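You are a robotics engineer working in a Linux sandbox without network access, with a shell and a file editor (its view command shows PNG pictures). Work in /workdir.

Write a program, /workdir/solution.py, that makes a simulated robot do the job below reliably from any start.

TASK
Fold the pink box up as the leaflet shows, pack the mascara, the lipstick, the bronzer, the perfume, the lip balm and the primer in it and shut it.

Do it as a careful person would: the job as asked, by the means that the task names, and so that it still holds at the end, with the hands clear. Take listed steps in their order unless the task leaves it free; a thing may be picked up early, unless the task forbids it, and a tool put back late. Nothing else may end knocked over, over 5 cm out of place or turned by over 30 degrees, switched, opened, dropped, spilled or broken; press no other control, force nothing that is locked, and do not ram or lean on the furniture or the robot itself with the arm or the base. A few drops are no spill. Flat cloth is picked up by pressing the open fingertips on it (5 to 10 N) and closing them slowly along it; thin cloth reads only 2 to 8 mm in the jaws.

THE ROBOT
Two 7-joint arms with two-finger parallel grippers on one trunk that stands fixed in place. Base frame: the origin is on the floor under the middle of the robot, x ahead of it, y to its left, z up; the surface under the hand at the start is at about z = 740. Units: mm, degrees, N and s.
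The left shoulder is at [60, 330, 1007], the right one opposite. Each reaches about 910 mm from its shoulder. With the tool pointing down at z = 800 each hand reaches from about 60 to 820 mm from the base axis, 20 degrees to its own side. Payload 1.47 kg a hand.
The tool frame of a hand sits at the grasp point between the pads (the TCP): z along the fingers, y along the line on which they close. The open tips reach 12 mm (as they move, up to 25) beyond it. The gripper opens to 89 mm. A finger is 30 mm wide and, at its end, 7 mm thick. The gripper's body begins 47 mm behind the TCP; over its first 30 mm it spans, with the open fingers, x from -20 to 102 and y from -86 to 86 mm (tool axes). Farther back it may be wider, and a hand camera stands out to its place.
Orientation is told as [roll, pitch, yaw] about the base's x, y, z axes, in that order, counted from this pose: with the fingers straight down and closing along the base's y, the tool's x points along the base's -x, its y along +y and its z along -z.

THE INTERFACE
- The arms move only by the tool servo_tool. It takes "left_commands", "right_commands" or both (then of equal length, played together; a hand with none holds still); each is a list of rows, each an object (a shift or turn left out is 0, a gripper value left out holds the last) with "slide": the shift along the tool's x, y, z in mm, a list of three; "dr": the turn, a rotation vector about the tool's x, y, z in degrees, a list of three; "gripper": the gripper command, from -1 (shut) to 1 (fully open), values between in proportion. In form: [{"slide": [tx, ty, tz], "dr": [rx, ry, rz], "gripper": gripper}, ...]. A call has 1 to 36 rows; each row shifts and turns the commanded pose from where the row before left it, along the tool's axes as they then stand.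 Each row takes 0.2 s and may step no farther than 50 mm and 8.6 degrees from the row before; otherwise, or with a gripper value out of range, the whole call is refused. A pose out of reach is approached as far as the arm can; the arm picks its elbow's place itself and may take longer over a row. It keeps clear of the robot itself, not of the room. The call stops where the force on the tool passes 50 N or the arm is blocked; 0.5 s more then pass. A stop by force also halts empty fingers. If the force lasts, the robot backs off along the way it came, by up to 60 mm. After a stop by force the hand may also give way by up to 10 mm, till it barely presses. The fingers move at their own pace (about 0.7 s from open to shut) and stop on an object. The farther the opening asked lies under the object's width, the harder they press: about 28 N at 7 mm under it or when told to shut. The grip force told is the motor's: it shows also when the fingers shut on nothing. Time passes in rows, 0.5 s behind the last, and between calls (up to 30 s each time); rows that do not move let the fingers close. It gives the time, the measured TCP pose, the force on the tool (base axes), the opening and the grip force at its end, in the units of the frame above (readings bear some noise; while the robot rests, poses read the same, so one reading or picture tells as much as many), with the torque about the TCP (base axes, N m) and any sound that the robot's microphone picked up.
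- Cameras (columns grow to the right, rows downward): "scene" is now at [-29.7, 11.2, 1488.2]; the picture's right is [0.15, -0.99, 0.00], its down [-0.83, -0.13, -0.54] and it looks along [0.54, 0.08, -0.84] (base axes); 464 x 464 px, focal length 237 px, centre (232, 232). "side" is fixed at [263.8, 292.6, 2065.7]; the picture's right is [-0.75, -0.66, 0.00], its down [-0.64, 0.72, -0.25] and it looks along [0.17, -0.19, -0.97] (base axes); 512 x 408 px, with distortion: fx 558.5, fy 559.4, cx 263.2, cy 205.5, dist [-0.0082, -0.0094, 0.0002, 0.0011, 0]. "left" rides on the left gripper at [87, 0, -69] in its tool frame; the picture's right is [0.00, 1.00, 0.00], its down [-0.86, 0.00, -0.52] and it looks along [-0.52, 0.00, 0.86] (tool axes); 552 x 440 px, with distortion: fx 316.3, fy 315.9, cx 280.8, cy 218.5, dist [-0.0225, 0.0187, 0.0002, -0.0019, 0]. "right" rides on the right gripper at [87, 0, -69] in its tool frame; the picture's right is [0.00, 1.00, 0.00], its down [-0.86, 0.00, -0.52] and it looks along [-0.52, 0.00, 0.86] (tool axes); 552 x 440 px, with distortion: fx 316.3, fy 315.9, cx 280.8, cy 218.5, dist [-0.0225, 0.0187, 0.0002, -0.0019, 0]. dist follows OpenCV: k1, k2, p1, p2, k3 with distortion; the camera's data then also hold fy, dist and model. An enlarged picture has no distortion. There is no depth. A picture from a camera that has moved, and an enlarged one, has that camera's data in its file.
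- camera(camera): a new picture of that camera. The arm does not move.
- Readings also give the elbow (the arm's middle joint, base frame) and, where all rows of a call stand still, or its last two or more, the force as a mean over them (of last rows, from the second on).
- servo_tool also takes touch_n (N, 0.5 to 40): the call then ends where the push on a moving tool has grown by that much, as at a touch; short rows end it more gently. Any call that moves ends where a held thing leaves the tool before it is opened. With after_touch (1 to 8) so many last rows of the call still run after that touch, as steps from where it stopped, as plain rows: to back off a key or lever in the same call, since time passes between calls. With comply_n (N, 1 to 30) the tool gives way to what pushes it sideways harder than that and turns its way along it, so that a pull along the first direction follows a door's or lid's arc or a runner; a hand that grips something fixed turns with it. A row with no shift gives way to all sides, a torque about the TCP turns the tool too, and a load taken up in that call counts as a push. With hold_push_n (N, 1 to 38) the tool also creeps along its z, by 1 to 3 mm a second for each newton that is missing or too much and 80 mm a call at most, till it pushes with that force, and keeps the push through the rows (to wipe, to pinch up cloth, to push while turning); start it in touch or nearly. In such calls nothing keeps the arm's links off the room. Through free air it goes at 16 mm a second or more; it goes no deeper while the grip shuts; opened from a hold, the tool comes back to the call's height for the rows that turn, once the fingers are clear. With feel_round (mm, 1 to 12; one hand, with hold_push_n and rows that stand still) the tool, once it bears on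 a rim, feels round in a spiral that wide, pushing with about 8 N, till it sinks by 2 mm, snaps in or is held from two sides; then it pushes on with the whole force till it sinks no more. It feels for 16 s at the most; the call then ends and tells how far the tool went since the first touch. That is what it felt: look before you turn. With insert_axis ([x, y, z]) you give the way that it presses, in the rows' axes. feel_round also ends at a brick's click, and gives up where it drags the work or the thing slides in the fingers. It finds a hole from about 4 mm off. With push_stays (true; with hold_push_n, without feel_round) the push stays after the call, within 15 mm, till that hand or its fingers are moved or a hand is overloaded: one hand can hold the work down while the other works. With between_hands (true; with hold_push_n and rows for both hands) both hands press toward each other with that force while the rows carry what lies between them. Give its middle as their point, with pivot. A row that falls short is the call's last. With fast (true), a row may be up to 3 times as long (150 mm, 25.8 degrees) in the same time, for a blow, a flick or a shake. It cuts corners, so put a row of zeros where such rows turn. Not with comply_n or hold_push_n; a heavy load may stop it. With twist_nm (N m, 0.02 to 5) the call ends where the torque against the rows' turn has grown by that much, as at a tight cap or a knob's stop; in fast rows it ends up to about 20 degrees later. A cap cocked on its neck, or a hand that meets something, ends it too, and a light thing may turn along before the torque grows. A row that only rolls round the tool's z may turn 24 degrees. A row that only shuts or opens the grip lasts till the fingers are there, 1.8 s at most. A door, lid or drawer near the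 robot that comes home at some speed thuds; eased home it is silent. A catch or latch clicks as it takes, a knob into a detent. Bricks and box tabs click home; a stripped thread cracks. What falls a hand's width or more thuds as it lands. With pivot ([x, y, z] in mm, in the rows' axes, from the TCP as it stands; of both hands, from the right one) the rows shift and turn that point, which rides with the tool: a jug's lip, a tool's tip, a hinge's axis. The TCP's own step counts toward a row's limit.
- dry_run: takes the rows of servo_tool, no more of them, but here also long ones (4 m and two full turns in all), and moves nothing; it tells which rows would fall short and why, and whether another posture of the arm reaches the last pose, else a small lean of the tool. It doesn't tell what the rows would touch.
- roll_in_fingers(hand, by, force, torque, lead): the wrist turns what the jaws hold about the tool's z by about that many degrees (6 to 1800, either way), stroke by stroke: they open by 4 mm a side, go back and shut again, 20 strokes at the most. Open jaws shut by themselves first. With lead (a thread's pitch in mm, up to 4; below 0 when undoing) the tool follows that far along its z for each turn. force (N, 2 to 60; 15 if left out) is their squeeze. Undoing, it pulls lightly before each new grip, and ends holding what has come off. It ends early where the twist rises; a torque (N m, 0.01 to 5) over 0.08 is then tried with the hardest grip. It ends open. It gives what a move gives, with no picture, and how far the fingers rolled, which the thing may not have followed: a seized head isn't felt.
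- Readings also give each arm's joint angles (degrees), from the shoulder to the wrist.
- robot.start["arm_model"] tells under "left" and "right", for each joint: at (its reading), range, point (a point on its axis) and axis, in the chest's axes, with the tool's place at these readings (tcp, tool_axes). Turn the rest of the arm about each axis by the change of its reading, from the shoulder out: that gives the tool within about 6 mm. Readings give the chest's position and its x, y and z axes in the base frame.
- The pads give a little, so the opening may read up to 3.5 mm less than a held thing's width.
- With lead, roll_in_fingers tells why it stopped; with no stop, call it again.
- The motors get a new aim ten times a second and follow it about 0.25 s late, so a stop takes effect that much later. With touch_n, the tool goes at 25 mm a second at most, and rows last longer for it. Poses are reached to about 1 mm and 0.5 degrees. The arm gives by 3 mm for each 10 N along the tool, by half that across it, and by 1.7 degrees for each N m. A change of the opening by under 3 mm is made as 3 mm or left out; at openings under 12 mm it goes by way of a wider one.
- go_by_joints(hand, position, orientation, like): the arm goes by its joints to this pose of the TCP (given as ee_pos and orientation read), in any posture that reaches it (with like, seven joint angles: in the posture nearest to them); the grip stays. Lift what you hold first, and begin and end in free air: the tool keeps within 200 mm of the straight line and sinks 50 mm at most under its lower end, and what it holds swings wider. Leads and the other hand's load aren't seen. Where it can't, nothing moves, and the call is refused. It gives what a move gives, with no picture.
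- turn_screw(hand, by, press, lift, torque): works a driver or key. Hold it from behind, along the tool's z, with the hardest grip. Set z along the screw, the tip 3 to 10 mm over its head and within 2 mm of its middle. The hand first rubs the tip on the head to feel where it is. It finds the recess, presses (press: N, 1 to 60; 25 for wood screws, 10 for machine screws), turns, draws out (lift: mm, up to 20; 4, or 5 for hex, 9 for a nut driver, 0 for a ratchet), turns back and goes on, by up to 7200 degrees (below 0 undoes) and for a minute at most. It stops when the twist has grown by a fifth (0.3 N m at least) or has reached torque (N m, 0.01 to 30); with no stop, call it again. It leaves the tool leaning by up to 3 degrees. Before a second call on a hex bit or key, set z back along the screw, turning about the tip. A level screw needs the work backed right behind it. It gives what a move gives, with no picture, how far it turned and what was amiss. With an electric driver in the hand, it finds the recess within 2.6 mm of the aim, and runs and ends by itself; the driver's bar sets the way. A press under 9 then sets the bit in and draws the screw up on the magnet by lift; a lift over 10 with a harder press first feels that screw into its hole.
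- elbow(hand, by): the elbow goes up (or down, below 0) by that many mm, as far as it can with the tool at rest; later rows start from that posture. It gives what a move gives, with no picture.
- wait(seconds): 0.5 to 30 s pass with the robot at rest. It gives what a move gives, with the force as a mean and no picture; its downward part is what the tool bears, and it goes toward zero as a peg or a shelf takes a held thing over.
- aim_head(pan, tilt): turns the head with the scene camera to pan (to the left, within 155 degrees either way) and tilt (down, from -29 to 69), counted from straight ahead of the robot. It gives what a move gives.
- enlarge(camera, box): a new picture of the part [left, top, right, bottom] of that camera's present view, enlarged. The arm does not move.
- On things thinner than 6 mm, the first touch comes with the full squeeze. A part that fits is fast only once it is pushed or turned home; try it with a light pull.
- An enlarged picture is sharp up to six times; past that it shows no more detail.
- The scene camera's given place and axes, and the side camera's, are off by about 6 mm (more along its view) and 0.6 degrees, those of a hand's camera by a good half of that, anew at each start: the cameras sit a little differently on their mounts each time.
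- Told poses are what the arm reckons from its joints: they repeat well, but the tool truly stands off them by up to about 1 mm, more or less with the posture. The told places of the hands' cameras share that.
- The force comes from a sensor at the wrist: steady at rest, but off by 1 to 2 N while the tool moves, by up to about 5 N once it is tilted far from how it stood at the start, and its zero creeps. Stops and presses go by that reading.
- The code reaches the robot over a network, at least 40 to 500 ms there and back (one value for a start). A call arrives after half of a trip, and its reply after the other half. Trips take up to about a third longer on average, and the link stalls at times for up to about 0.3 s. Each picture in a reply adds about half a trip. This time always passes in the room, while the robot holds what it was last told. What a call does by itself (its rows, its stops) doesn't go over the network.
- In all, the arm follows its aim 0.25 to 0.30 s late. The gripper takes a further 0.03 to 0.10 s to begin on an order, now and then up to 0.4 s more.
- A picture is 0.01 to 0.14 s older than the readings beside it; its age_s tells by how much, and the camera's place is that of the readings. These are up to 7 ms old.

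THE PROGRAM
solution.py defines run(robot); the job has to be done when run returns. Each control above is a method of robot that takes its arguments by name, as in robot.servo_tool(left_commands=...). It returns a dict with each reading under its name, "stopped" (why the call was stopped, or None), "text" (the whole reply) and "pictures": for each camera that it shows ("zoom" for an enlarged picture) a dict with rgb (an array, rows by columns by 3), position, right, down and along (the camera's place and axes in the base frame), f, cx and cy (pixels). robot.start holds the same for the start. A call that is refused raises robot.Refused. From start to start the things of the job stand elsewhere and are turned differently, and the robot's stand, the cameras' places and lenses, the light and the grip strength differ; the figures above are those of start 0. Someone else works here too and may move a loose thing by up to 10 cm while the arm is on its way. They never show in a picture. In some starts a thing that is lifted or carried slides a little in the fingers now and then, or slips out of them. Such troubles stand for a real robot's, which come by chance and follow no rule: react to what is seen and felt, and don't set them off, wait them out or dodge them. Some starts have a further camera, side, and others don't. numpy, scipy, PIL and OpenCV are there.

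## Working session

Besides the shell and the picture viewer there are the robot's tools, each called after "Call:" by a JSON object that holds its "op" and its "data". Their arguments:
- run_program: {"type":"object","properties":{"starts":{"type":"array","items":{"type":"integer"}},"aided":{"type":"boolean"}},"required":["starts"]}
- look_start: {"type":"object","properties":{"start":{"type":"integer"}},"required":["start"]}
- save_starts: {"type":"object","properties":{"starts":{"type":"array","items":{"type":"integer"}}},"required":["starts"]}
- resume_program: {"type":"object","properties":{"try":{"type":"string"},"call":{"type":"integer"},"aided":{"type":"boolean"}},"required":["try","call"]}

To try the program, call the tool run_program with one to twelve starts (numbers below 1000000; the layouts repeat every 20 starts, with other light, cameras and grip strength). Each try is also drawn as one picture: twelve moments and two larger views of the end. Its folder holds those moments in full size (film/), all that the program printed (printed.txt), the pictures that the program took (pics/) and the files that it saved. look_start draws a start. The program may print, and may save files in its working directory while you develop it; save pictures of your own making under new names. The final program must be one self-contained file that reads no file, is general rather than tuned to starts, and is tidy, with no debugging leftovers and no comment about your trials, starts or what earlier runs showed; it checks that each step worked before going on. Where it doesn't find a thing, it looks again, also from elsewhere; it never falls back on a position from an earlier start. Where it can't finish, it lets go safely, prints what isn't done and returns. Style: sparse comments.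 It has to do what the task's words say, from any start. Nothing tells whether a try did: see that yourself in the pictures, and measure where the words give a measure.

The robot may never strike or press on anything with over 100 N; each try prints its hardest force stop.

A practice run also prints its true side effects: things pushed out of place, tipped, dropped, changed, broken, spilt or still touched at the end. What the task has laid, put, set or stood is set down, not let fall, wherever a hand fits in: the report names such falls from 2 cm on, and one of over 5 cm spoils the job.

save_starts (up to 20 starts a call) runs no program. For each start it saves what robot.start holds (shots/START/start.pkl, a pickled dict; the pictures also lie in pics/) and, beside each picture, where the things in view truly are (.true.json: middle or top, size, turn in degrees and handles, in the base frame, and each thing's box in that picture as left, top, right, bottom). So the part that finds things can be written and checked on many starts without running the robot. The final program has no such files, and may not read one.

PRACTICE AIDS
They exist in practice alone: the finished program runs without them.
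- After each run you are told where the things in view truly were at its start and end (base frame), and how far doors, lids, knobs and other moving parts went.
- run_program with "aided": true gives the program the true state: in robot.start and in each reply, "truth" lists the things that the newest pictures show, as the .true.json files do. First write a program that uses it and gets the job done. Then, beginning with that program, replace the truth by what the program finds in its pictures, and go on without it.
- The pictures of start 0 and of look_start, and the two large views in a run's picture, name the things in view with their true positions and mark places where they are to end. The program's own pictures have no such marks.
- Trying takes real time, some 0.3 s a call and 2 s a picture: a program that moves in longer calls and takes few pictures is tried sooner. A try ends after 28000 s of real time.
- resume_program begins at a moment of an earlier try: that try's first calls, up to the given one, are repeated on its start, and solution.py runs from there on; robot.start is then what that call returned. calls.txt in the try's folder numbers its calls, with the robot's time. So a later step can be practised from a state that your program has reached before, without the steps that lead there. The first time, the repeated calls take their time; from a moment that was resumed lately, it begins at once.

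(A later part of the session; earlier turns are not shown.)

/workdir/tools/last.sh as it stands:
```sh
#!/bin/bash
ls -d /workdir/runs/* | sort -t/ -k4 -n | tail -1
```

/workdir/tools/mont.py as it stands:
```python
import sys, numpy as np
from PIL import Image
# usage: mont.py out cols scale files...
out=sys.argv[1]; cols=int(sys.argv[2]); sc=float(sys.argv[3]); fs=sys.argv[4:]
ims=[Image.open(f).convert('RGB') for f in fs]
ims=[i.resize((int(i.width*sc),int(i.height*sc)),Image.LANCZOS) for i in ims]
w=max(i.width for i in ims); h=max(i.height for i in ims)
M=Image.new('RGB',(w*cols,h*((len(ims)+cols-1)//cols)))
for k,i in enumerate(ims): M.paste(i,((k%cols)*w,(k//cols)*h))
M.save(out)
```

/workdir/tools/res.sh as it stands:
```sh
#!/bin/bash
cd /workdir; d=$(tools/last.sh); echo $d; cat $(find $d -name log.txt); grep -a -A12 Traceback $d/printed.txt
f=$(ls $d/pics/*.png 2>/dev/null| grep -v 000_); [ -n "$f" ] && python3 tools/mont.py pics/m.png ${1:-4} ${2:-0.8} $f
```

View /workdir/pics/m.png

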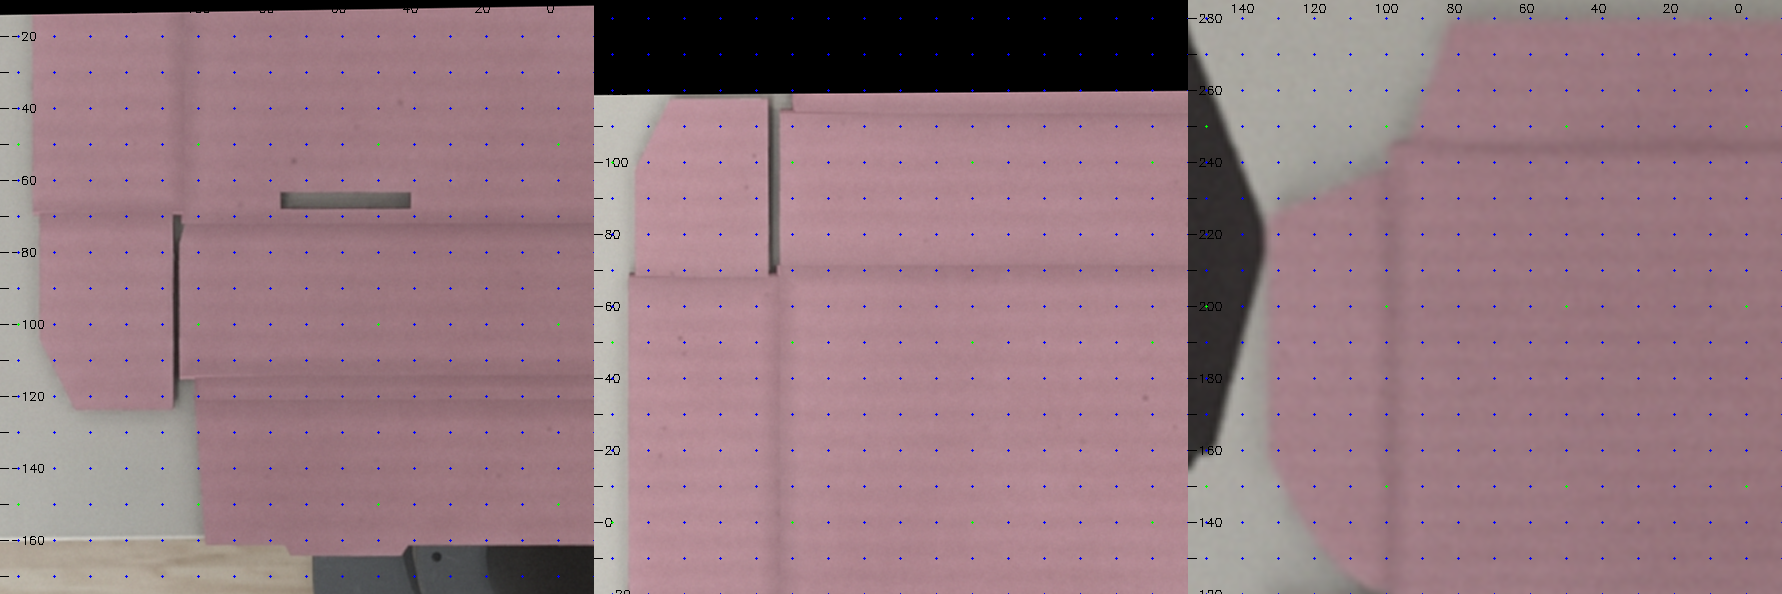

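```bash
cd /workdir; cat > dev/core.py <<'EOF'
import numpy as np
import cv2
from scipy.spatial.transform import Rotation

TABLE = 740.0
CARD = 3.0
R_DOWN = np.diag([-1.0, 1.0, -1.0])
UP = np.array([0.0, 0.0, 1.0])


class Failed(Exception):
    pass


def vec(*a):
    return np.array(a, float)


def sin(deg):
    return np.sin(np.radians(deg))


def cos(deg):
    return np.cos(np.radians(deg))


def norm(a):
    return float(np.linalg.norm(a))


def wrap(deg):
    return (deg + 180.0) % 360.0 - 180.0


def turn(rotvec):
    return Rotation.from_rotvec(rotvec, degrees=True).as_matrix()


def spin(deg):
    return turn([0.0, 0.0, deg])


def reach(width):
    """How far the fingertips stand beyond the TCP at this opening."""
    return np.sqrt(56.7 ** 2 - ((width - 17.0) / 2) ** 2) - 31.6


class Pose:
    """TCP position, unwrapped yaw, the lean of the hand's top (degrees along x, y) and the opening."""

    def __init__(self, p, yaw, lean=(0, 0), width=0.0):
        self.p, self.yaw, self.lean, self.width = np.array(p, float), float(yaw), np.array(lean[:2], float), float(width)

    @property
    def axes(self):
        return turn([-self.lean[1], self.lean[0], 0.0]) @ spin(self.yaw) @ R_DOWN

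    def tip(self, side=0):
        return self.p + self.axes @ vec(0, side * self.width / 2, reach(self.width))

    def shifted(self, d):
        return Pose(self.p + d, self.yaw, self.lean, self.width)

    def opened(self, width):
        return Pose(self.p, self.yaw, self.lean, width)

    def toward(self, other, t):
        return Pose(self.p + t * (other.p - self.p), self.yaw + t * (other.yaw - self.yaw),
                    self.lean + t * (other.lean - self.lean), other.width)


class Hand:
    def __init__(self, cell, name):
        self.cell, self.name = cell, name
        self.sign = 1 if name == "left" else -1
        self.zero = np.zeros(3)
        self.pressing = False
        self.aim = None
        self.aim = self.pose

    def read(self, what):
        return self.cell.state[f"{self.name}_{what}"]

    @property
    def pose(self):
        p = np.array(self.read("ee_pos"), float)
        R = Rotation.from_euler("xyz", self.read("orientation"), degrees=True).as_matrix()
        top = R[:, 2]
        lean = top[:2] / max(norm(top[:2]), 1e-9) * np.degrees(np.arccos(np.clip(top[2], -1, 1)))
        flat = turn([-lean[1], lean[0], 0.0]).T @ R
        yaw = np.degrees(np.arctan2(flat[1, 0], flat[0, 0]))
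        near = self.aim.yaw if self.aim else self.sign * (165 + self.read("joint angles")[6])
        return Pose(p, near + wrap(yaw - near), lean, self.read("grip_width"))

    @property
    def force(self):
        return np.array(self.read("wrist_force"), float) - self.zero

    def tare(self):
        self.zero = np.array(self.read("wrist_force"), float)

    def sync(self):
        self.aim = self.pose.opened(self.aim.width)

    def split(self, way, step):
        out, last = [], self.aim
        for goal in way:
            angle = abs(goal.yaw - last.yaw) + norm(goal.lean - last.lean)
            n = int(max(1, np.ceil(norm(goal.p - last.p) / step - 1e-6), np.ceil(angle / 8.4)))
            out += [last.toward(goal, (i + 1) / n) for i in range(n)]
            last = goal
        return out

    def rows(self, poses):
        out, last = [], self.aim
        for q in poses:
            R = last.axes
            out.append({"slide": (R.T @ (q.p - last.p)).tolist(),
                        "dr": Rotation.from_matrix(R.T @ q.axes).as_rotvec(degrees=True).tolist(),
                        "gripper": float(np.clip(q.width / 44.5 - 1, -1, 1))})
            last = q
        return out

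    def move(self, *way, step=40.0, **options):
        return self.cell.play({self: self.split(way, step)}, **options)

    def shift(self, d, **options):
        return self.move(self.aim.shifted(d), **options)

    def touch(self, d, force=2.5):
        """Go by d at most, till something is felt."""
        self.sync()
        return self.shift(d, step=2.0, touch_n=force) is not None

    def arrive(self, goal, within=0.6, most=25.0):
        """Make up for the arm's give until the tool really stands at the goal."""
        for _ in range(4):
            miss = goal.p - self.pose.p
            if norm(miss) < within or norm(self.force) > most:
                break
            self.shift(miss * min(1.0, 6.0 / norm(miss)), step=3.0)


class Cell:
    def __init__(self, robot):
        self.robot, self.state = robot, robot.start
        self.left, self.right = Hand(self, "left"), Hand(self, "right")

    def play(self, plan, **options):
        """Run the hands through their lists of poses; gives the reason of a stop, if any."""
        count = max(len(poses) for poses in plan.values())
        for first in range(0, count, 36):
            part = {hand: (poses + [poses[-1]] * count)[first:min(first + 36, count)] for hand, poses in plan.items()}
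            self.state = self.robot.servo_tool(**{f"{hand.name}_commands": hand.rows(poses) for hand, poses in part.items()}, **options)
            stopped = self.state["stopped"]
            short = "out of reach" in self.state["text"]
            note(self)
            for hand in (self.left, self.right):
                if hand in part:
                    hand.aim = part[hand][-1]
                    hand.pressing = bool(options.get("push_stays"))
                if stopped or short or hand not in part or "hold_push_n" in options:
                    hand.sync()
            if short and not stopped:
                raise Failed("a pose is out of reach")
            if stopped:
                return stopped
        return None


class Frame:
    """The box's frame: u from its front to its lid, v to the left, z above the table."""

    def __init__(self, x, y, yaw):
        self.origin, self.yaw = vec(x, y, TABLE), float(yaw)

    def way(self, d):
        return spin(self.yaw) @ vec(*d, *[0] * (3 - len(d)))

    def world(self, q):
        return self.origin + self.way(q)

    def local(self, p):
        return spin(-self.yaw) @ (p - self.origin)

    def pose(self, q, yaw, width=0.0, side=0, lean=(0, 0)):
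        """The pose with the end of one pad's inner face (side +-1), or the middle of both (0), at q."""
        pose = Pose((0, 0, 0), yaw + self.yaw, self.way(lean), width)
        return pose.shifted(self.world(q) - pose.tip(side))
EOF
cat > dev/dbg.py <<'EOF'

np.set_printoptions(suppress=True, precision=1)
NCALL = [0]
def log(*a):
    with open('log.txt', 'a') as f: print(*a, file=f)
def note(cell):
    t = cell.state['text']
    extra = [l for l in t.split('\n') if not l.startswith(('clock', 'left_', 'right_', 'chest', 'head', 'stops so', 'left joints', 'right joints')) and 'changed by as much as was asked' not in l]
    if extra: log('   #', ' | '.join(e[:160] for e in extra))
SH = {'right': 'R', 'left': 'L', 'back': 'b', 'front': 'f'}
def angles(r):
    return ' '.join('%s=%.0f' % (''.join(SH.get(w, w) for w in t['name'][9:].split()), t['now']) for t in sorted(r.get('truth', []), key=lambda t: t['name']) if 'now' in t)
def boxof(r):
    return [(t['centre'], t['yaw'], t['tilt']) for t in r.get('truth', []) if t['name'] == 'pink box']
def pinhole(cam, P):
    d = np.asarray(P, float) - np.array(cam['position'])
    z = d @ np.array(cam['along'])
    return np.stack([cam['cx'] + cam['f'] * (d @ np.array(cam['right'])) / z, cam['cy'] + cam.get('fy', cam['f']) * (d @ np.array(cam['down'])) / z], -1)
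CAMS = {}
def peek(job, tag='', at=(0, 0, 20), half=45, cam='scene'):
    robot = job.cell.robot
    if cam in ('left', 'right'):
        r = robot.camera(camera=cam)
    else:
        if cam not in CAMS: CAMS[cam] = robot.start['pictures'].get(cam) or robot.camera(camera=cam)['pictures'][cam]
        u, v = pinhole(CAMS[cam], job.box.world(at))
        r = robot.enlarge(camera=cam, box=[int(u - half), int(v - half), int(u + half), int(v + half)])
    log('SEE', tag, 't=%.0f' % job.cell.state['clock'], angles(r), boxof(r))
    return r
def true_frame(r):
    for t in r.get('truth', []):
        if t['name'] == 'pink box':
            c = t['centre']; yaw = t['yaw'] + 90
            for s in r['truth']:
                if s['name'] in ('pink box front wall', 'pink box back wall'):
                    a = np.array(s['axis']); a = a * np.sign(a[1]); yaw = (yaw + 2 * np.degrees(np.arctan2(-a[0], a[1]))) / 3; break
            return Frame(c[0], c[1], yaw)
def show(job, hand, tag='', side=0):
    log(tag, hand.name[0], 'tip', job.box.local(hand.pose.tip(side)), 'F', spin(-job.box.yaw) @ hand.force, 'w', hand.read('grip_width'), hand.read('gripper_force'))
EOF
cat > dev/fold.py <<'EOF'

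SAFE = 110.0
SPRING = 29.0


class Job:
    def __init__(self, robot):
        self.cell = Cell(robot)
        self.left, self.right = self.cell.left, self.cell.right
        self.box = None
        self.holder, self.anchor = None, None

    def travel(self, hand, goal, height=SAFE):
        """Up, across and down to the goal, with the fingertips over the given height on the way."""
        hand.sync()
        def over(pose):
            return pose.shifted(UP * max(0.0, TABLE + height - pose.tip()[2]))
        way = [over(hand.aim)] * 2 if hand.aim.tip()[2] < TABLE + height - 1 else []
        way += [over(goal)] * 3
        if goal.tip()[2] < TABLE + height - 1:
            way.append(goal)
        if hand.move(*way):
            raise Failed(f"the {hand.name} hand met something on its way")
        hand.tare()

    def park(self, hand, height=SAFE):
        self.travel(hand, Pose((400, hand.sign * (400 if hand.sign > 0 else 250), TABLE + 200), hand.aim.yaw, width=hand.aim.width), height)

    def hold(self, hand, u, v, yaw, force=22.0, width=0.0, lean=(0, 0), level=CARD, height=SAFE):
        self.travel(hand, self.box.pose((u, v, level + 7), yaw, width, lean=lean), height)
        if not hand.touch(-12 * UP):
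            raise Failed("there is nothing to hold down")
        self.holder, self.anchor = hand, hand.pose.tip()
        axis = hand.aim.axes.T @ -UP
        self.cell.play({hand: [hand.aim] * 4}, hold_push_n=force, push_stays=True, insert_axis=axis.tolist(), comply_n=2)
        self.follow()
        show(self, hand, 'hold')

    def follow(self):
        """The box slides on the table before it slides under the holding fingers."""
        if self.holder:
            tip = self.holder.pose.tip()
            self.box.origin[:2] += (tip - self.anchor)[:2]
            self.anchor = tip

    def let_go(self):
        hand, self.holder = self.holder, None
        hand.sync()
        hand.shift(12 * UP, step=3.0)

    def lift_edge(self, hand, hinge, out, length, yaw, squeeze=12.0, angle=50.0, width=80.0):
        """Raise a flat panel by friction on its cut edge. Gives the side of the working finger and where the edge was felt."""
        hinge, out = vec(*hinge, 0), vec(*out, 0)
        side = int(round(out @ vec(-sin(yaw), cos(yaw), 0)))
        lean = out * np.degrees((CARD + 1.2) / width)
        self.follow()
        self.travel(hand, self.box.pose(hinge + out * (length + 5) + 7 * UP, yaw, width, side, lean))
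        if not hand.touch(-12 * UP, 2.0):
            raise Failed("the table is not where it should be")
        show(self, hand, 'table', side)
        inward = -self.box.way(out)
        hand.shift(7 * inward, step=1.5)
        for _ in range(8):
            missing = squeeze + hand.force @ inward
            if missing < 1.0:
                break
            hand.shift(min(3.0, 0.5 * missing) * inward, step=1.0)
        self.follow()
        show(self, hand, 'edge', side)
        felt = (self.box.local(hand.pose.tip(side)) - hinge) @ out - length
        start = hand.aim
        arc = [start.shifted(length * ((1 - cos(a)) * inward + sin(a) * UP)) for a in np.linspace(0, angle, 2 + int(length * angle / 140))[1:]]
        hand.move(*arc)
        show(self, hand, 'lifted', side)
        held = norm(hand.force) > 3.0
        hand.move(hand.aim.shifted(-14 * inward + 3 * UP), hand.aim.shifted(-(length * (1 - cos(angle)) + 16) * inward + 3 * UP), step=5.0)
        return side, felt, held

    def push_over(self, hand, hinge, out, length, yaw, side, angle, width=50.0, depth=14.0):
        """Get a pad behind a half raised panel and bend it to the angle."""
        hinge, out = vec(*hinge, CARD / 2), vec(*out, 0)
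        def tip(a):
            r = length if a < 90 else length - depth
            q = hinge + out * (r * cos(a) + CARD / 2 * sin(a)) + UP * (r * sin(a) - CARD / 2 * cos(a) - (depth if a < 90 else 0))
            q[2] = max(q[2], 1.5)
            return self.box.pose(q, yaw, width, side, out * 6.0)
        self.follow()
        hand.sync()
        first = tip(0).shifted(self.box.way(out) * 6)
        hand.move(hand.aim.opened(width), first.shifted(UP * (hand.aim.p[2] - first.p[2])), first, first, step=15.0)
        hand.tare()
        hand.move(*[tip(a) for a in np.linspace(15, angle, 16)], step=6.0)
        self.follow()
        hand.arrive(tip(angle))
        show(self, hand, 'over', side)
        peek(self, 'over', hinge)
        hand.move(*[tip(a) for a in np.linspace(angle, 92, 4)[1:]], tip(92).shifted(self.box.way(out) * 14), step=6.0)

    def fold_side(self, s):
        hand = self.left if s > 0 else self.right
        yaw = 180 if s > 0 else 0
        side, felt, held = self.lift_edge(hand, (0, s * 101), (0, s), 43.0, yaw)
        log('felt', felt, held)
        self.push_over(hand, (0, s * 101), (0, s), 43.0, yaw, side, 88 + SPRING)

    def fold_ear(self, s, end, angle):
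        hand = self.left if s > 0 else self.right
        yaw = 180 if s > 0 else 0
        hinge = vec(end * 68.7, s * 101, 7)
        def finger(a, gap=0.0):
            along, normal = vec(end * cos(a), -s * sin(a), 0), vec(end * sin(a), s * cos(a), 0)
            size = max(15.5 * abs(normal[0]) + 6.5 * abs(normal[1]), 8 * abs(normal[0]) + 13 * abs(normal[1]))
            return self.box.pose(hinge + 33 * along + (CARD / 2 + size + gap) * normal, yaw)
        self.follow()
        self.travel(hand, finger(0, 10), 70)
        hand.move(*[finger(a) for a in np.linspace(0, angle, 14)], step=8.0)
        self.follow()
        hand.arrive(finger(angle))
        show(self, hand, 'ear')
        peek(self, 'ear', hinge)
        hand.move(finger(angle - 15), finger(angle - 30), finger(angle - 35, 4), step=8.0)
EOF
cat > dev/e2.py <<'EOF'

def run(robot):
    job = Job(robot); job.box = Frame(429.8, 180, -0.6)
    L, R = job.left, job.right
    job.travel(L, job.box.pose((0, 170, 150), 180, 80))
    job.hold(R, 0, -55, 0)
    job.fold_side(1); peek(job, 'left')
    job.let_go(); job.park(R)
    job.hold(L, 0, 45, 180)
    job.fold_side(-1); peek(job, 'right')
    job.fold_ear(-1, -1, 114); job.fold_ear(-1, 1, 114); job.park(R); peek(job, 'right ears')
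    job.let_go(); job.park(L)
    job.hold(R, 0, -50, 0)
    job.fold_ear(1, 1, 114); job.fold_ear(1, -1, 114); job.park(L); peek(job, 'left ears')
EOF
cat > tools/mk.sh <<'EOF'
#!/bin/bash
cd /workdir; cat dev/core.py dev/dbg.py $(ls dev/vision.py 2>/dev/null) dev/fold.py dev/$1.py > solution.py; python3 -m py_compile solution.py
EOF
sed -i 's|^f=|rm -f pics/m.png; f=|' tools/res.sh; tools/mk.sh e2
```

```text
(no output)
```

Call:
{"op": "run_program", "data": {"starts": [0], "aided": true}}

```text
start 0: the program crashed; ended at 127 s after 70 calls; force stops 1, the hardest at 87 N; side effects: sample box is still touched; picture: runs/014_start0/film.png
truly, at the start (base frame, mm): pink box middle [430.0, 180.0, 741.0], turned -91.0 degrees; mascara middle [505.0, -78.0, 757.0], turned -105.0 degrees; pink box inside top [431.0, 180.0, 743.0], turned -91.0 degrees; lipstick middle [582.0, -86.0, 758.0], turned -105.0 degrees; bronzer middle [425.0, -30.0, 757.0], turned -105.0 degrees; perfume middle [558.0, -177.0, 761.0], turned -105.0 degrees; lip balm middle [460.0, -163.0, 758.0], turned -105.0 degrees; primer middle [398.0, -122.0, 760.0], turned -105.0 degrees; pink box right side middle [428.0, 57.0, 741.0], turned to 0.0 degrees (shut 90.0, open 0.0); pink box back wall middle [523.0, 179.0, 741.0], turned to -0.0 degrees (shut 90.0, open 0.0); pink box right back ear middle [521.0, 56.0, 741.0], turned to 0.0 degrees (shut 90.0, open 0.0); pink box front wall middle [336.0, 181.0, 741.0], turned to -0.0 degrees (shut 90.0, open 0.0); pink box right front ear middle [333.0, 58.0, 741.0], turned to 0.0 degrees (shut 90.0, open 0.0); pink box wall top middle [311.0, 181.0, 741.0], turned to -0.0 degrees (shut 90.0, open 0.0); small work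 board middle [486.0, -104.0, 744.0], turned -105.0 degrees; pink box inner wall middle [287.0, 181.0, 741.0], turned to -0.0 degrees (shut 90.0, open 0.0)
truly, at the end (base frame, mm): pink box middle [429.0, 175.0, 742.0], turned -90.0 degrees; mascara middle [505.0, -78.0, 757.0], turned -105.0 degrees; pink box inside top [431.0, 175.0, 743.0], turned -90.0 degrees; lipstick middle [582.0, -86.0, 758.0], turned -105.0 degrees; bronzer middle [425.0, -30.0, 757.0], turned -105.0 degrees; perfume middle [558.0, -177.0, 761.0], turned -105.0 degrees; lip balm middle [460.0, -163.0, 758.0], turned -105.0 degrees; primer middle [398.0, -122.0, 760.0], turned -105.0 degrees; pink box left front ear middle [333.0, 290.0, 758.0], turned to -1.6 degrees (shut 90.0, open 0.0); pink box right side middle [430.0, 52.0, 742.0], turned to 0.0 degrees (shut 90.0, open 0.0); pink box back wall middle [523.0, 175.0, 742.0], turned to 0.0 degrees (shut 90.0, open 0.0); pink box left side middle [429.0, 290.0, 758.0], turned to 51.4 degrees (shut 90.0, open 0.0); pink box front wall middle [336.0, 174.0, 742.0], turned to 0.0 degrees (shut 90.0, open 0.0); pink box right back ear middle [523.0, 53.0, 742.0], turned to 0.0 degrees (shut 90.0, open 0.0); pink box wall top middle [311.0, 174.0, 742.0], turned to -0.0 degrees (shut 90.0, open 0.0); pink box right front ear middle [335.0, 51.0, 742.0], turned to 0.1 degrees (shut 90.0, open 0.0)
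truly, parts that move: pink box right side turns from 90 (shut) to 0 (open) degrees: 0 at the start, 0 to 0 on the way, 0 at the end; pink box back wall turns from 90 (shut) to 0 (open) degrees: -0 at the start, -0 to -0 on the way, 0 at the end; pink box right back ear turns from 90 (shut) to 0 (open) degrees: 0 at the start, 0 to 0 on the way, 0 at the end; pink box front wall turns from 90 (shut) to 0 (open) degrees: -0 at the start, -0 to -0 on the way, 0 at the end; pink box right front ear turns from 90 (shut) to 0 (open) degrees: 0 at the start, 0 to 0.1 on the way, 0.1 at the end; pink box wall top turns from 90 (shut) to 0 (open) degrees: -0 at the start, -0 to -0 on the way, -0 at the end; pink box inner wall turns from 90 (shut) to 0 (open) degrees: -0 at the start, -0 to -0 on the way, -0 at the end; pink box left side turns from 90 (shut) to 0 (open) degrees: 0 at the start, 0 to 116.1 on the way, 51.4 at the end
Traceback (most recent call last):
  File "solution.py", line 363, in run
    job.fold_ear(1, 1, 114); job.fold_ear(1, -1, 114); job.park(L); peek(job, 'left ears')
                             ~~~~~~~~~~~~^^^^^^^^^^^^
  File "solution.py", line 343, in fold_ear
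    self.travel(hand, finger(0, 10), 70)
    ~~~~~~~~~~~^^^^^^^^^^^^^^^^^^^^^^^^^
  File "solution.py", line 251, in travel
    raise Failed(f"the {hand.name} hand met something on its way")
<run_path>.Failed: the left hand met something on its way
```

```bash
cd /workdir; tools/res.sh
```

```text
/workdir/runs/014_start0
hold r tip [  0.  -55.8   2.5] F [-3.5 -4.2 20.9] w 0.0 21.5
table l tip [ -0.2 148.9   0.2] F [-0.4 -0.6  0.6] w 79.9 0.0
edge l tip [ -0.4 144.5   0. ] F [ 0.5 12.1 -0.5] w 82.3 6.6
lifted l tip [ -0.2 126.7  35.1] F [-1.1  7.7  3.5] w 82.1 5.8
felt 0.5144429908418431 True
over l tip [-0.1 89.2 28.4] F [-1.9  3.1  3.3] w 50.4 2.3
SEE over t=33 bwall=0 fwall=0 Lbear=0 Lfear=0 Lside=116 Rbear=0 Rfear=0 Rside=0 [([431.0, 182.0, 741.0], -91.0, 0)]
SEE left t=35 bwall=0 fwall=0 Lbear=0 Lfear=0 Lside=72 Rbear=0 Rfear=0 Rside=0 [([431.0, 182.0, 741.0], -91.0, 0)]
hold l tip [ 0.2 44.5  2.2] F [-2.5  2.4 20.6] w 0.0 21.7
table r tip [  -0.5 -149.3    3.4] F [ 0.1 -0.2  0.4] w 79.9 0.5
edge r tip [   0.6 -121.6    3.4] F [-1.8 -9.4  1.7] w 79.7 0.0
lifted r tip [   0.3 -115.    24.4] F [ -0.9 -17.2 -11.1] w 76.1 0.0
felt -22.414638611494638 True
over r tip [  0.6 -87.7  27.3] F [  2.1 -13.9   6.8] w 49.9 0.1
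SEE over t=77 bwall=0 fwall=0 Lbear=0 Lfear=0 Lside=59 Rbear=0 Rfear=0 Rside=0 [([432.0, 175.0, 741.0], -90.0, 0)]
SEE right t=80 bwall=0 fwall=0 Lbear=0 Lfear=0 Lside=59 Rbear=0 Rfear=0 Rside=0 [([432.0, 175.0, 741.0], -90.0, 0)]
ear r tip [-71.6 -63.2   6.9] F [-0.5 -0.2 -0.2] w 0.0 20.2
SEE ear t=87 bwall=0 fwall=0 innerwall=-0 Lbear=0 Lside=59 Rfear=0 Rside=0 walltop=-0 [([432.0, 175.0, 741.0], -90.0, 0)]
ear r tip [ 72.4 -63.9   7.1] F [0.2 0.1 0. ] w 0.0 20.6
SEE ear t=98 bwall=0 fwall=0 Lbear=0 Lfear=0 Lside=59 lid=-0 Rbear=0 Rside=0 [([432.0, 174.0, 741.0], -90.0, 0)]
SEE right ears t=104 bwall=0 fwall=0 innerwall=-0 Lbear=0 Lfear=0 Lside=59 Rside=0 walltop=-0 [([432.0, 174.0, 741.0], -90.0, 0)]
hold r tip [  0.2 -50.    2.6] F [-2.8 -4.1 20.5] w 0.0 22.5
ear l tip [72.3 63.2  7.3] F [0.9 0.  0.5] w 0.0 22.3
SEE ear t=121 bwall=0 fwall=0 Lbear=99 Llidwing=0 Lside=67 lid=-0 Rbear=0 Rside=0 [([429.0, 175.0, 741.0], -90.0, 0)]
   # stopped in row 13 (left hand): the force on the tool passed its limit at 87 N (the readings are from after the stop); the commanded pose is now the measured one
Traceback (most recent call last):
  File "solution.py", line 363, in run
    job.fold_ear(1, 1, 114); job.fold_ear(1, -1, 114); job.park(L); peek(job, 'left ears')
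                             ~~~~~~~~~~~~^^^^^^^^^^^^
  File "solution.py", line 343, in fold_ear
    self.travel(hand, finger(0, 10), 70)
    ~~~~~~~~~~~^^^^^^^^^^^^^^^^^^^^^^^^^
  File "solution.py", line 251, in travel
    raise Failed(f"the {hand.name} hand met something on its way")
```

View /workdir/pics/m.png

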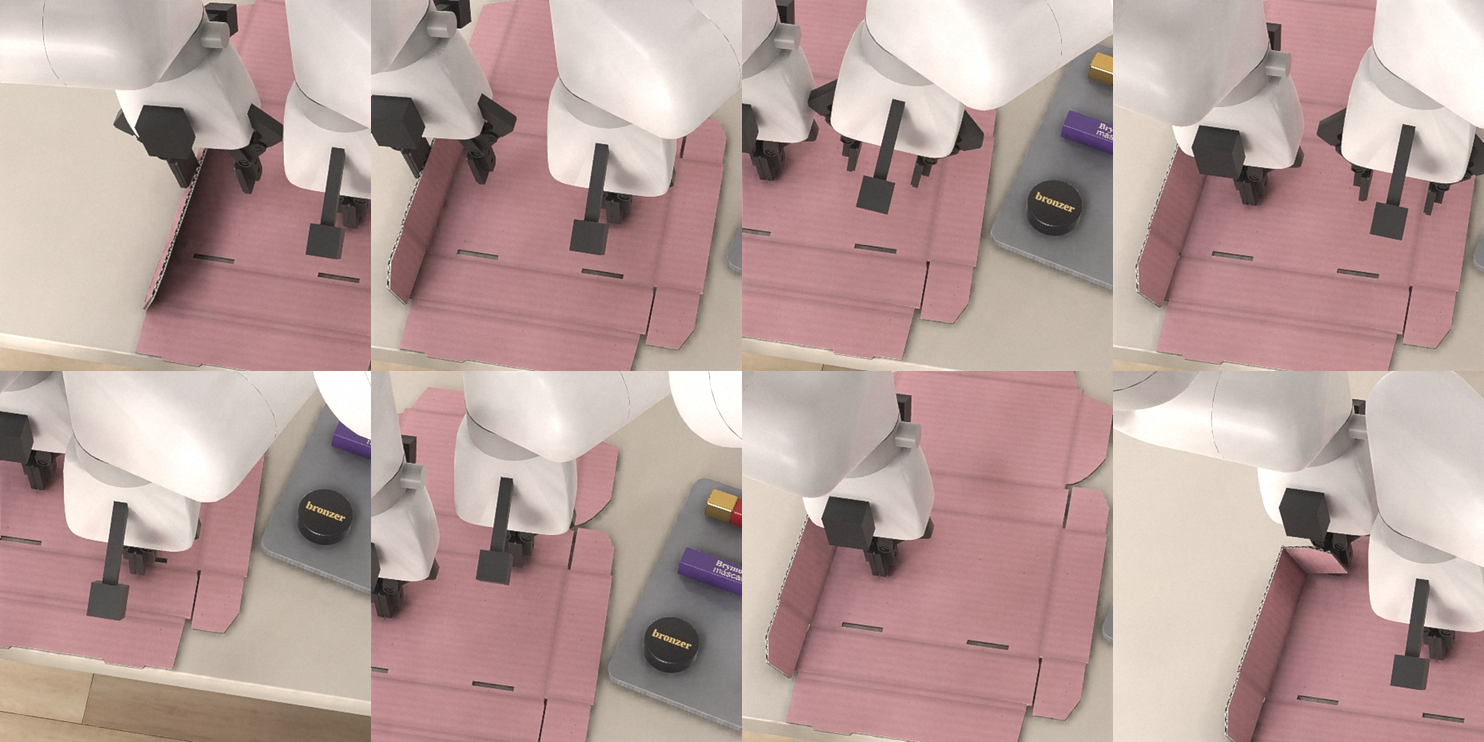

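```bash
cd /workdir; d=$(tools/last.sh); cat $d/calls.txt | tr '\n' ';' | sed 's/servo_tool/s/g'; ls $d/film
```

```text
1 5.4 s s;2 9.0 s s;3 10.7 s s;4 12.1 s s;5 14.1 s s;6 15.9 s s;7 17.5 s s;8 18.7 s s;9 19.5 s s;10 20.3 s s;11 24.1 s s;12 26.1 s s;13 28.1 s s;14 32.1 s s;15 32.9 s s;16 33.0 s enlarge;17 34.8 s s;18 34.9 s enlarge;19 36.3 s s;20 40.1 s s;21 42.7 s s;22 44.5 s s;23 45.9 s s;24 49.3 s s;25 50.7 s s;26 52.3 s s;27 53.5 s s;28 54.7 s s;29 55.9 s s;30 57.1 s s;31 58.3 s s;32 59.5 s s;33 60.7 s s;34 61.9 s s;35 65.7 s s;36 67.7 s s;37 70.0 s s;38 74.0 s s;39 75.0 s s;40 75.8 s s;41 76.6 s s;42 77.4 s s;43 77.4 s enlarge;44 79.7 s s;45 79.7 s enlarge;46 82.2 s s;47 85.8 s s;48 86.6 s s;49 86.6 s enlarge;50 88.3 s s;51 91.5 s s;52 95.2 s s;53 96.0 s s;54 96.8 s s;55 97.6 s s;56 98.5 s s;57 98.5 s enlarge;58 100.1 s s;59 103.9 s s;60 104.0 s enlarge;61 105.4 s s;62 108.2 s s;63 111.8 s s;64 113.5 s s;65 114.9 s s;66 117.3 s s;67 120.9 s s;68 121.0 s enlarge;69 123.4 s s;70 126.8 s s;00_0s.png
01_11s.png
02_16s.png
03_32s.png
04_46s.png
05_58s.png
06_66s.png
07_80s.png
08_91s.png
09_104s.png
10_112s.png
11_127s.png
```

```bash
cd /workdir && ls && ls dev tools runs && cat dev/core.py && cat dev/dbg.py
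```

```text
__pycache__
dev
pics
runs
shots
solution.py
start0
tools
dev:
core.py
dbg.py
e1.py
e2.py
fold.py
lib0.py

runs:
002_start0
003_start0
004_start0
005_start0
006_start0
007_start0
008_start0
009_start0
010_start0
011_start0
012_start0
013_start0
014_start0

tools:
last.sh
mk.sh
mont.py
ov.py
rect.py
res.sh
import numpy as np
import cv2
from scipy.spatial.transform import Rotation

TABLE = 740.0
CARD = 3.0
R_DOWN = np.diag([-1.0, 1.0, -1.0])
UP = np.array([0.0, 0.0, 1.0])


class Failed(Exception):
    pass


def vec(*a):
    return np.array(a, float)


def sin(deg):
    return np.sin(np.radians(deg))


def cos(deg):
    return np.cos(np.radians(deg))


def norm(a):
    return float(np.linalg.norm(a))


def wrap(deg):
    return (deg + 180.0) % 360.0 - 180.0


def turn(rotvec):
    return Rotation.from_rotvec(rotvec, degrees=True).as_matrix()


def spin(deg):
    return turn([0.0, 0.0, deg])


def reach(width):
    """How far the fingertips stand beyond the TCP at this opening."""
    return np.sqrt(56.7 ** 2 - ((width - 17.0) / 2) ** 2) - 31.6


class Pose:
    """TCP position, unwrapped yaw, the lean of the hand's top (degrees along x, y) and the opening."""

    def __init__(self, p, yaw, lean=(0, 0), width=0.0):
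        self.p, self.yaw, self.lean, self.width = np.array(p, float), float(yaw), np.array(lean[:2], float), float(width)

    @property
    def axes(self):
        return turn([-self.lean[1], self.lean[0], 0.0]) @ spin(self.yaw) @ R_DOWN

    def tip(self, side=0):
        return self.p + self.axes @ vec(0, side * self.width / 2, reach(self.width))

    def shifted(self, d):
        return Pose(self.p + d, self.yaw, self.lean, self.width)

    def opened(self, width):
        return Pose(self.p, self.yaw, self.lean, width)

    def toward(self, other, t):
        return Pose(self.p + t * (other.p - self.p), self.yaw + t * (other.yaw - self.yaw),
                    self.lean + t * (other.lean - self.lean), other.width)


class Hand:
    def __init__(self, cell, name):
        self.cell, self.name = cell, name
        self.sign = 1 if name == "left" else -1
        self.zero = np.zeros(3)
        self.pressing = False
        self.aim = None
        self.aim = self.pose

    def read(self, what):
        return self.cell.state[f"{self.name}_{what}"]

    @property
    def pose(self):
        p = np.array(self.read("ee_pos"), float)
        R = Rotation.from_euler("xyz", self.read("orientation"), degrees=True).as_matrix()
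        top = R[:, 2]
        lean = top[:2] / max(norm(top[:2]), 1e-9) * np.degrees(np.arccos(np.clip(top[2], -1, 1)))
        flat = turn([-lean[1], lean[0], 0.0]).T @ R
        yaw = np.degrees(np.arctan2(flat[1, 0], flat[0, 0]))
        near = self.aim.yaw if self.aim else self.sign * (165 + self.read("joint angles")[6])
        return Pose(p, near + wrap(yaw - near), lean, self.read("grip_width"))

    @property
    def force(self):
        return np.array(self.read("wrist_force"), float) - self.zero

    def tare(self):
        self.zero = np.array(self.read("wrist_force"), float)

    def sync(self):
        self.aim = self.pose.opened(self.aim.width)

    def split(self, way, step):
        out, last = [], self.aim
        for goal in way:
            angle = abs(goal.yaw - last.yaw) + norm(goal.lean - last.lean)
            n = int(max(1, np.ceil(norm(goal.p - last.p) / step - 1e-6), np.ceil(angle / 8.4)))
            out += [last.toward(goal, (i + 1) / n) for i in range(n)]
            last = goal
        return out

    def rows(self, poses):
        out, last = [], self.aim
        for q in poses:
            R = last.axes
            out.append({"slide": (R.T @ (q.p - last.p)).tolist(),
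                        "dr": Rotation.from_matrix(R.T @ q.axes).as_rotvec(degrees=True).tolist(),
                        "gripper": float(np.clip(q.width / 44.5 - 1, -1, 1))})
            last = q
        return out

    def move(self, *way, step=40.0, **options):
        return self.cell.play({self: self.split(way, step)}, **options)

    def shift(self, d, **options):
        return self.move(self.aim.shifted(d), **options)

    def touch(self, d, force=2.5):
        """Go by d at most, till something is felt."""
        self.sync()
        return self.shift(d, step=2.0, touch_n=force) is not None

    def arrive(self, goal, within=0.6, most=25.0):
        """Make up for the arm's give until the tool really stands at the goal."""
        for _ in range(4):
            miss = goal.p - self.pose.p
            if norm(miss) < within or norm(self.force) > most:
                break
            self.shift(miss * min(1.0, 6.0 / norm(miss)), step=3.0)


class Cell:
    def __init__(self, robot):
        self.robot, self.state = robot, robot.start
        self.left, self.right = Hand(self, "left"), Hand(self, "right")

    def play(self, plan, **options):
        """Run the hands through their lists of poses; gives the reason of a stop, if any."""
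        count = max(len(poses) for poses in plan.values())
        for first in range(0, count, 36):
            part = {hand: (poses + [poses[-1]] * count)[first:min(first + 36, count)] for hand, poses in plan.items()}
            self.state = self.robot.servo_tool(**{f"{hand.name}_commands": hand.rows(poses) for hand, poses in part.items()}, **options)
            stopped = self.state["stopped"]
            short = "out of reach" in self.state["text"]
            note(self)
            for hand in (self.left, self.right):
                if hand in part:
                    hand.aim = part[hand][-1]
                    hand.pressing = bool(options.get("push_stays"))
                if stopped or short or hand not in part or "hold_push_n" in options:
                    hand.sync()
            if short and not stopped:
                raise Failed("a pose is out of reach")
            if stopped:
                return stopped
        return None


class Frame:
    """The box's frame: u from its front to its lid, v to the left, z above the table."""

    def __init__(self, x, y, yaw):
        self.origin, self.yaw = vec(x, y, TABLE), float(yaw)

    def way(self, d):
        return spin(self.yaw) @ vec(*d, *[0] * (3 - len(d)))

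    def world(self, q):
        return self.origin + self.way(q)

    def local(self, p):
        return spin(-self.yaw) @ (p - self.origin)

    def pose(self, q, yaw, width=0.0, side=0, lean=(0, 0)):
        """The pose with the end of one pad's inner face (side +-1), or the middle of both (0), at q."""
        pose = Pose((0, 0, 0), yaw + self.yaw, self.way(lean), width)
        return pose.shifted(self.world(q) - pose.tip(side))

np.set_printoptions(suppress=True, precision=1)
NCALL = [0]
def log(*a):
    with open('log.txt', 'a') as f: print(*a, file=f)
def note(cell):
    t = cell.state['text']
    extra = [l for l in t.split('\n') if not l.startswith(('clock', 'left_', 'right_', 'chest', 'head', 'stops so', 'left joints', 'right joints')) and 'changed by as much as was asked' not in l]
    if extra: log('   #', ' | '.join(e[:160] for e in extra))
SH = {'right': 'R', 'left': 'L', 'back': 'b', 'front': 'f'}
def angles(r):
    return ' '.join('%s=%.0f' % (''.join(SH.get(w, w) for w in t['name'][9:].split()), t['now']) for t in sorted(r.get('truth', []), key=lambda t: t['name']) if 'now' in t)
def boxof(r):
    return [(t['centre'], t['yaw'], t['tilt']) for t in r.get('truth', []) if t['name'] == 'pink box']
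def pinhole(cam, P):
    d = np.asarray(P, float) - np.array(cam['position'])
    z = d @ np.array(cam['along'])
    return np.stack([cam['cx'] + cam['f'] * (d @ np.array(cam['right'])) / z, cam['cy'] + cam.get('fy', cam['f']) * (d @ np.array(cam['down'])) / z], -1)
CAMS = {}
def peek(job, tag='', at=(0, 0, 20), half=45, cam='scene'):
    robot = job.cell.robot
    if cam in ('left', 'right'):
        r = robot.camera(camera=cam)
    else:
        if cam not in CAMS: CAMS[cam] = robot.start['pictures'].get(cam) or robot.camera(camera=cam)['pictures'][cam]
        u, v = pinhole(CAMS[cam], job.box.world(at))
        r = robot.enlarge(camera=cam, box=[int(u - half), int(v - half), int(u + half), int(v + half)])
    log('SEE', tag, 't=%.0f' % job.cell.state['clock'], angles(r), boxof(r))
    return r
def true_frame(r):
    for t in r.get('truth', []):
        if t['name'] == 'pink box':
            c = t['centre']; yaw = t['yaw'] + 90
            for s in r['truth']:
                if s['name'] in ('pink box front wall', 'pink box back wall'):
                    a = np.array(s['axis']); a = a * np.sign(a[1]); yaw = (yaw + 2 * np.degrees(np.arctan2(-a[0], a[1]))) / 3; break
            return Frame(c[0], c[1], yaw)
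def show(job, hand, tag='', side=0):
    log(tag, hand.name[0], 'tip', job.box.local(hand.pose.tip(side)), 'F', spin(-job.box.yaw) @ hand.force, 'w', hand.read('grip_width'), hand.read('gripper_force'))
```

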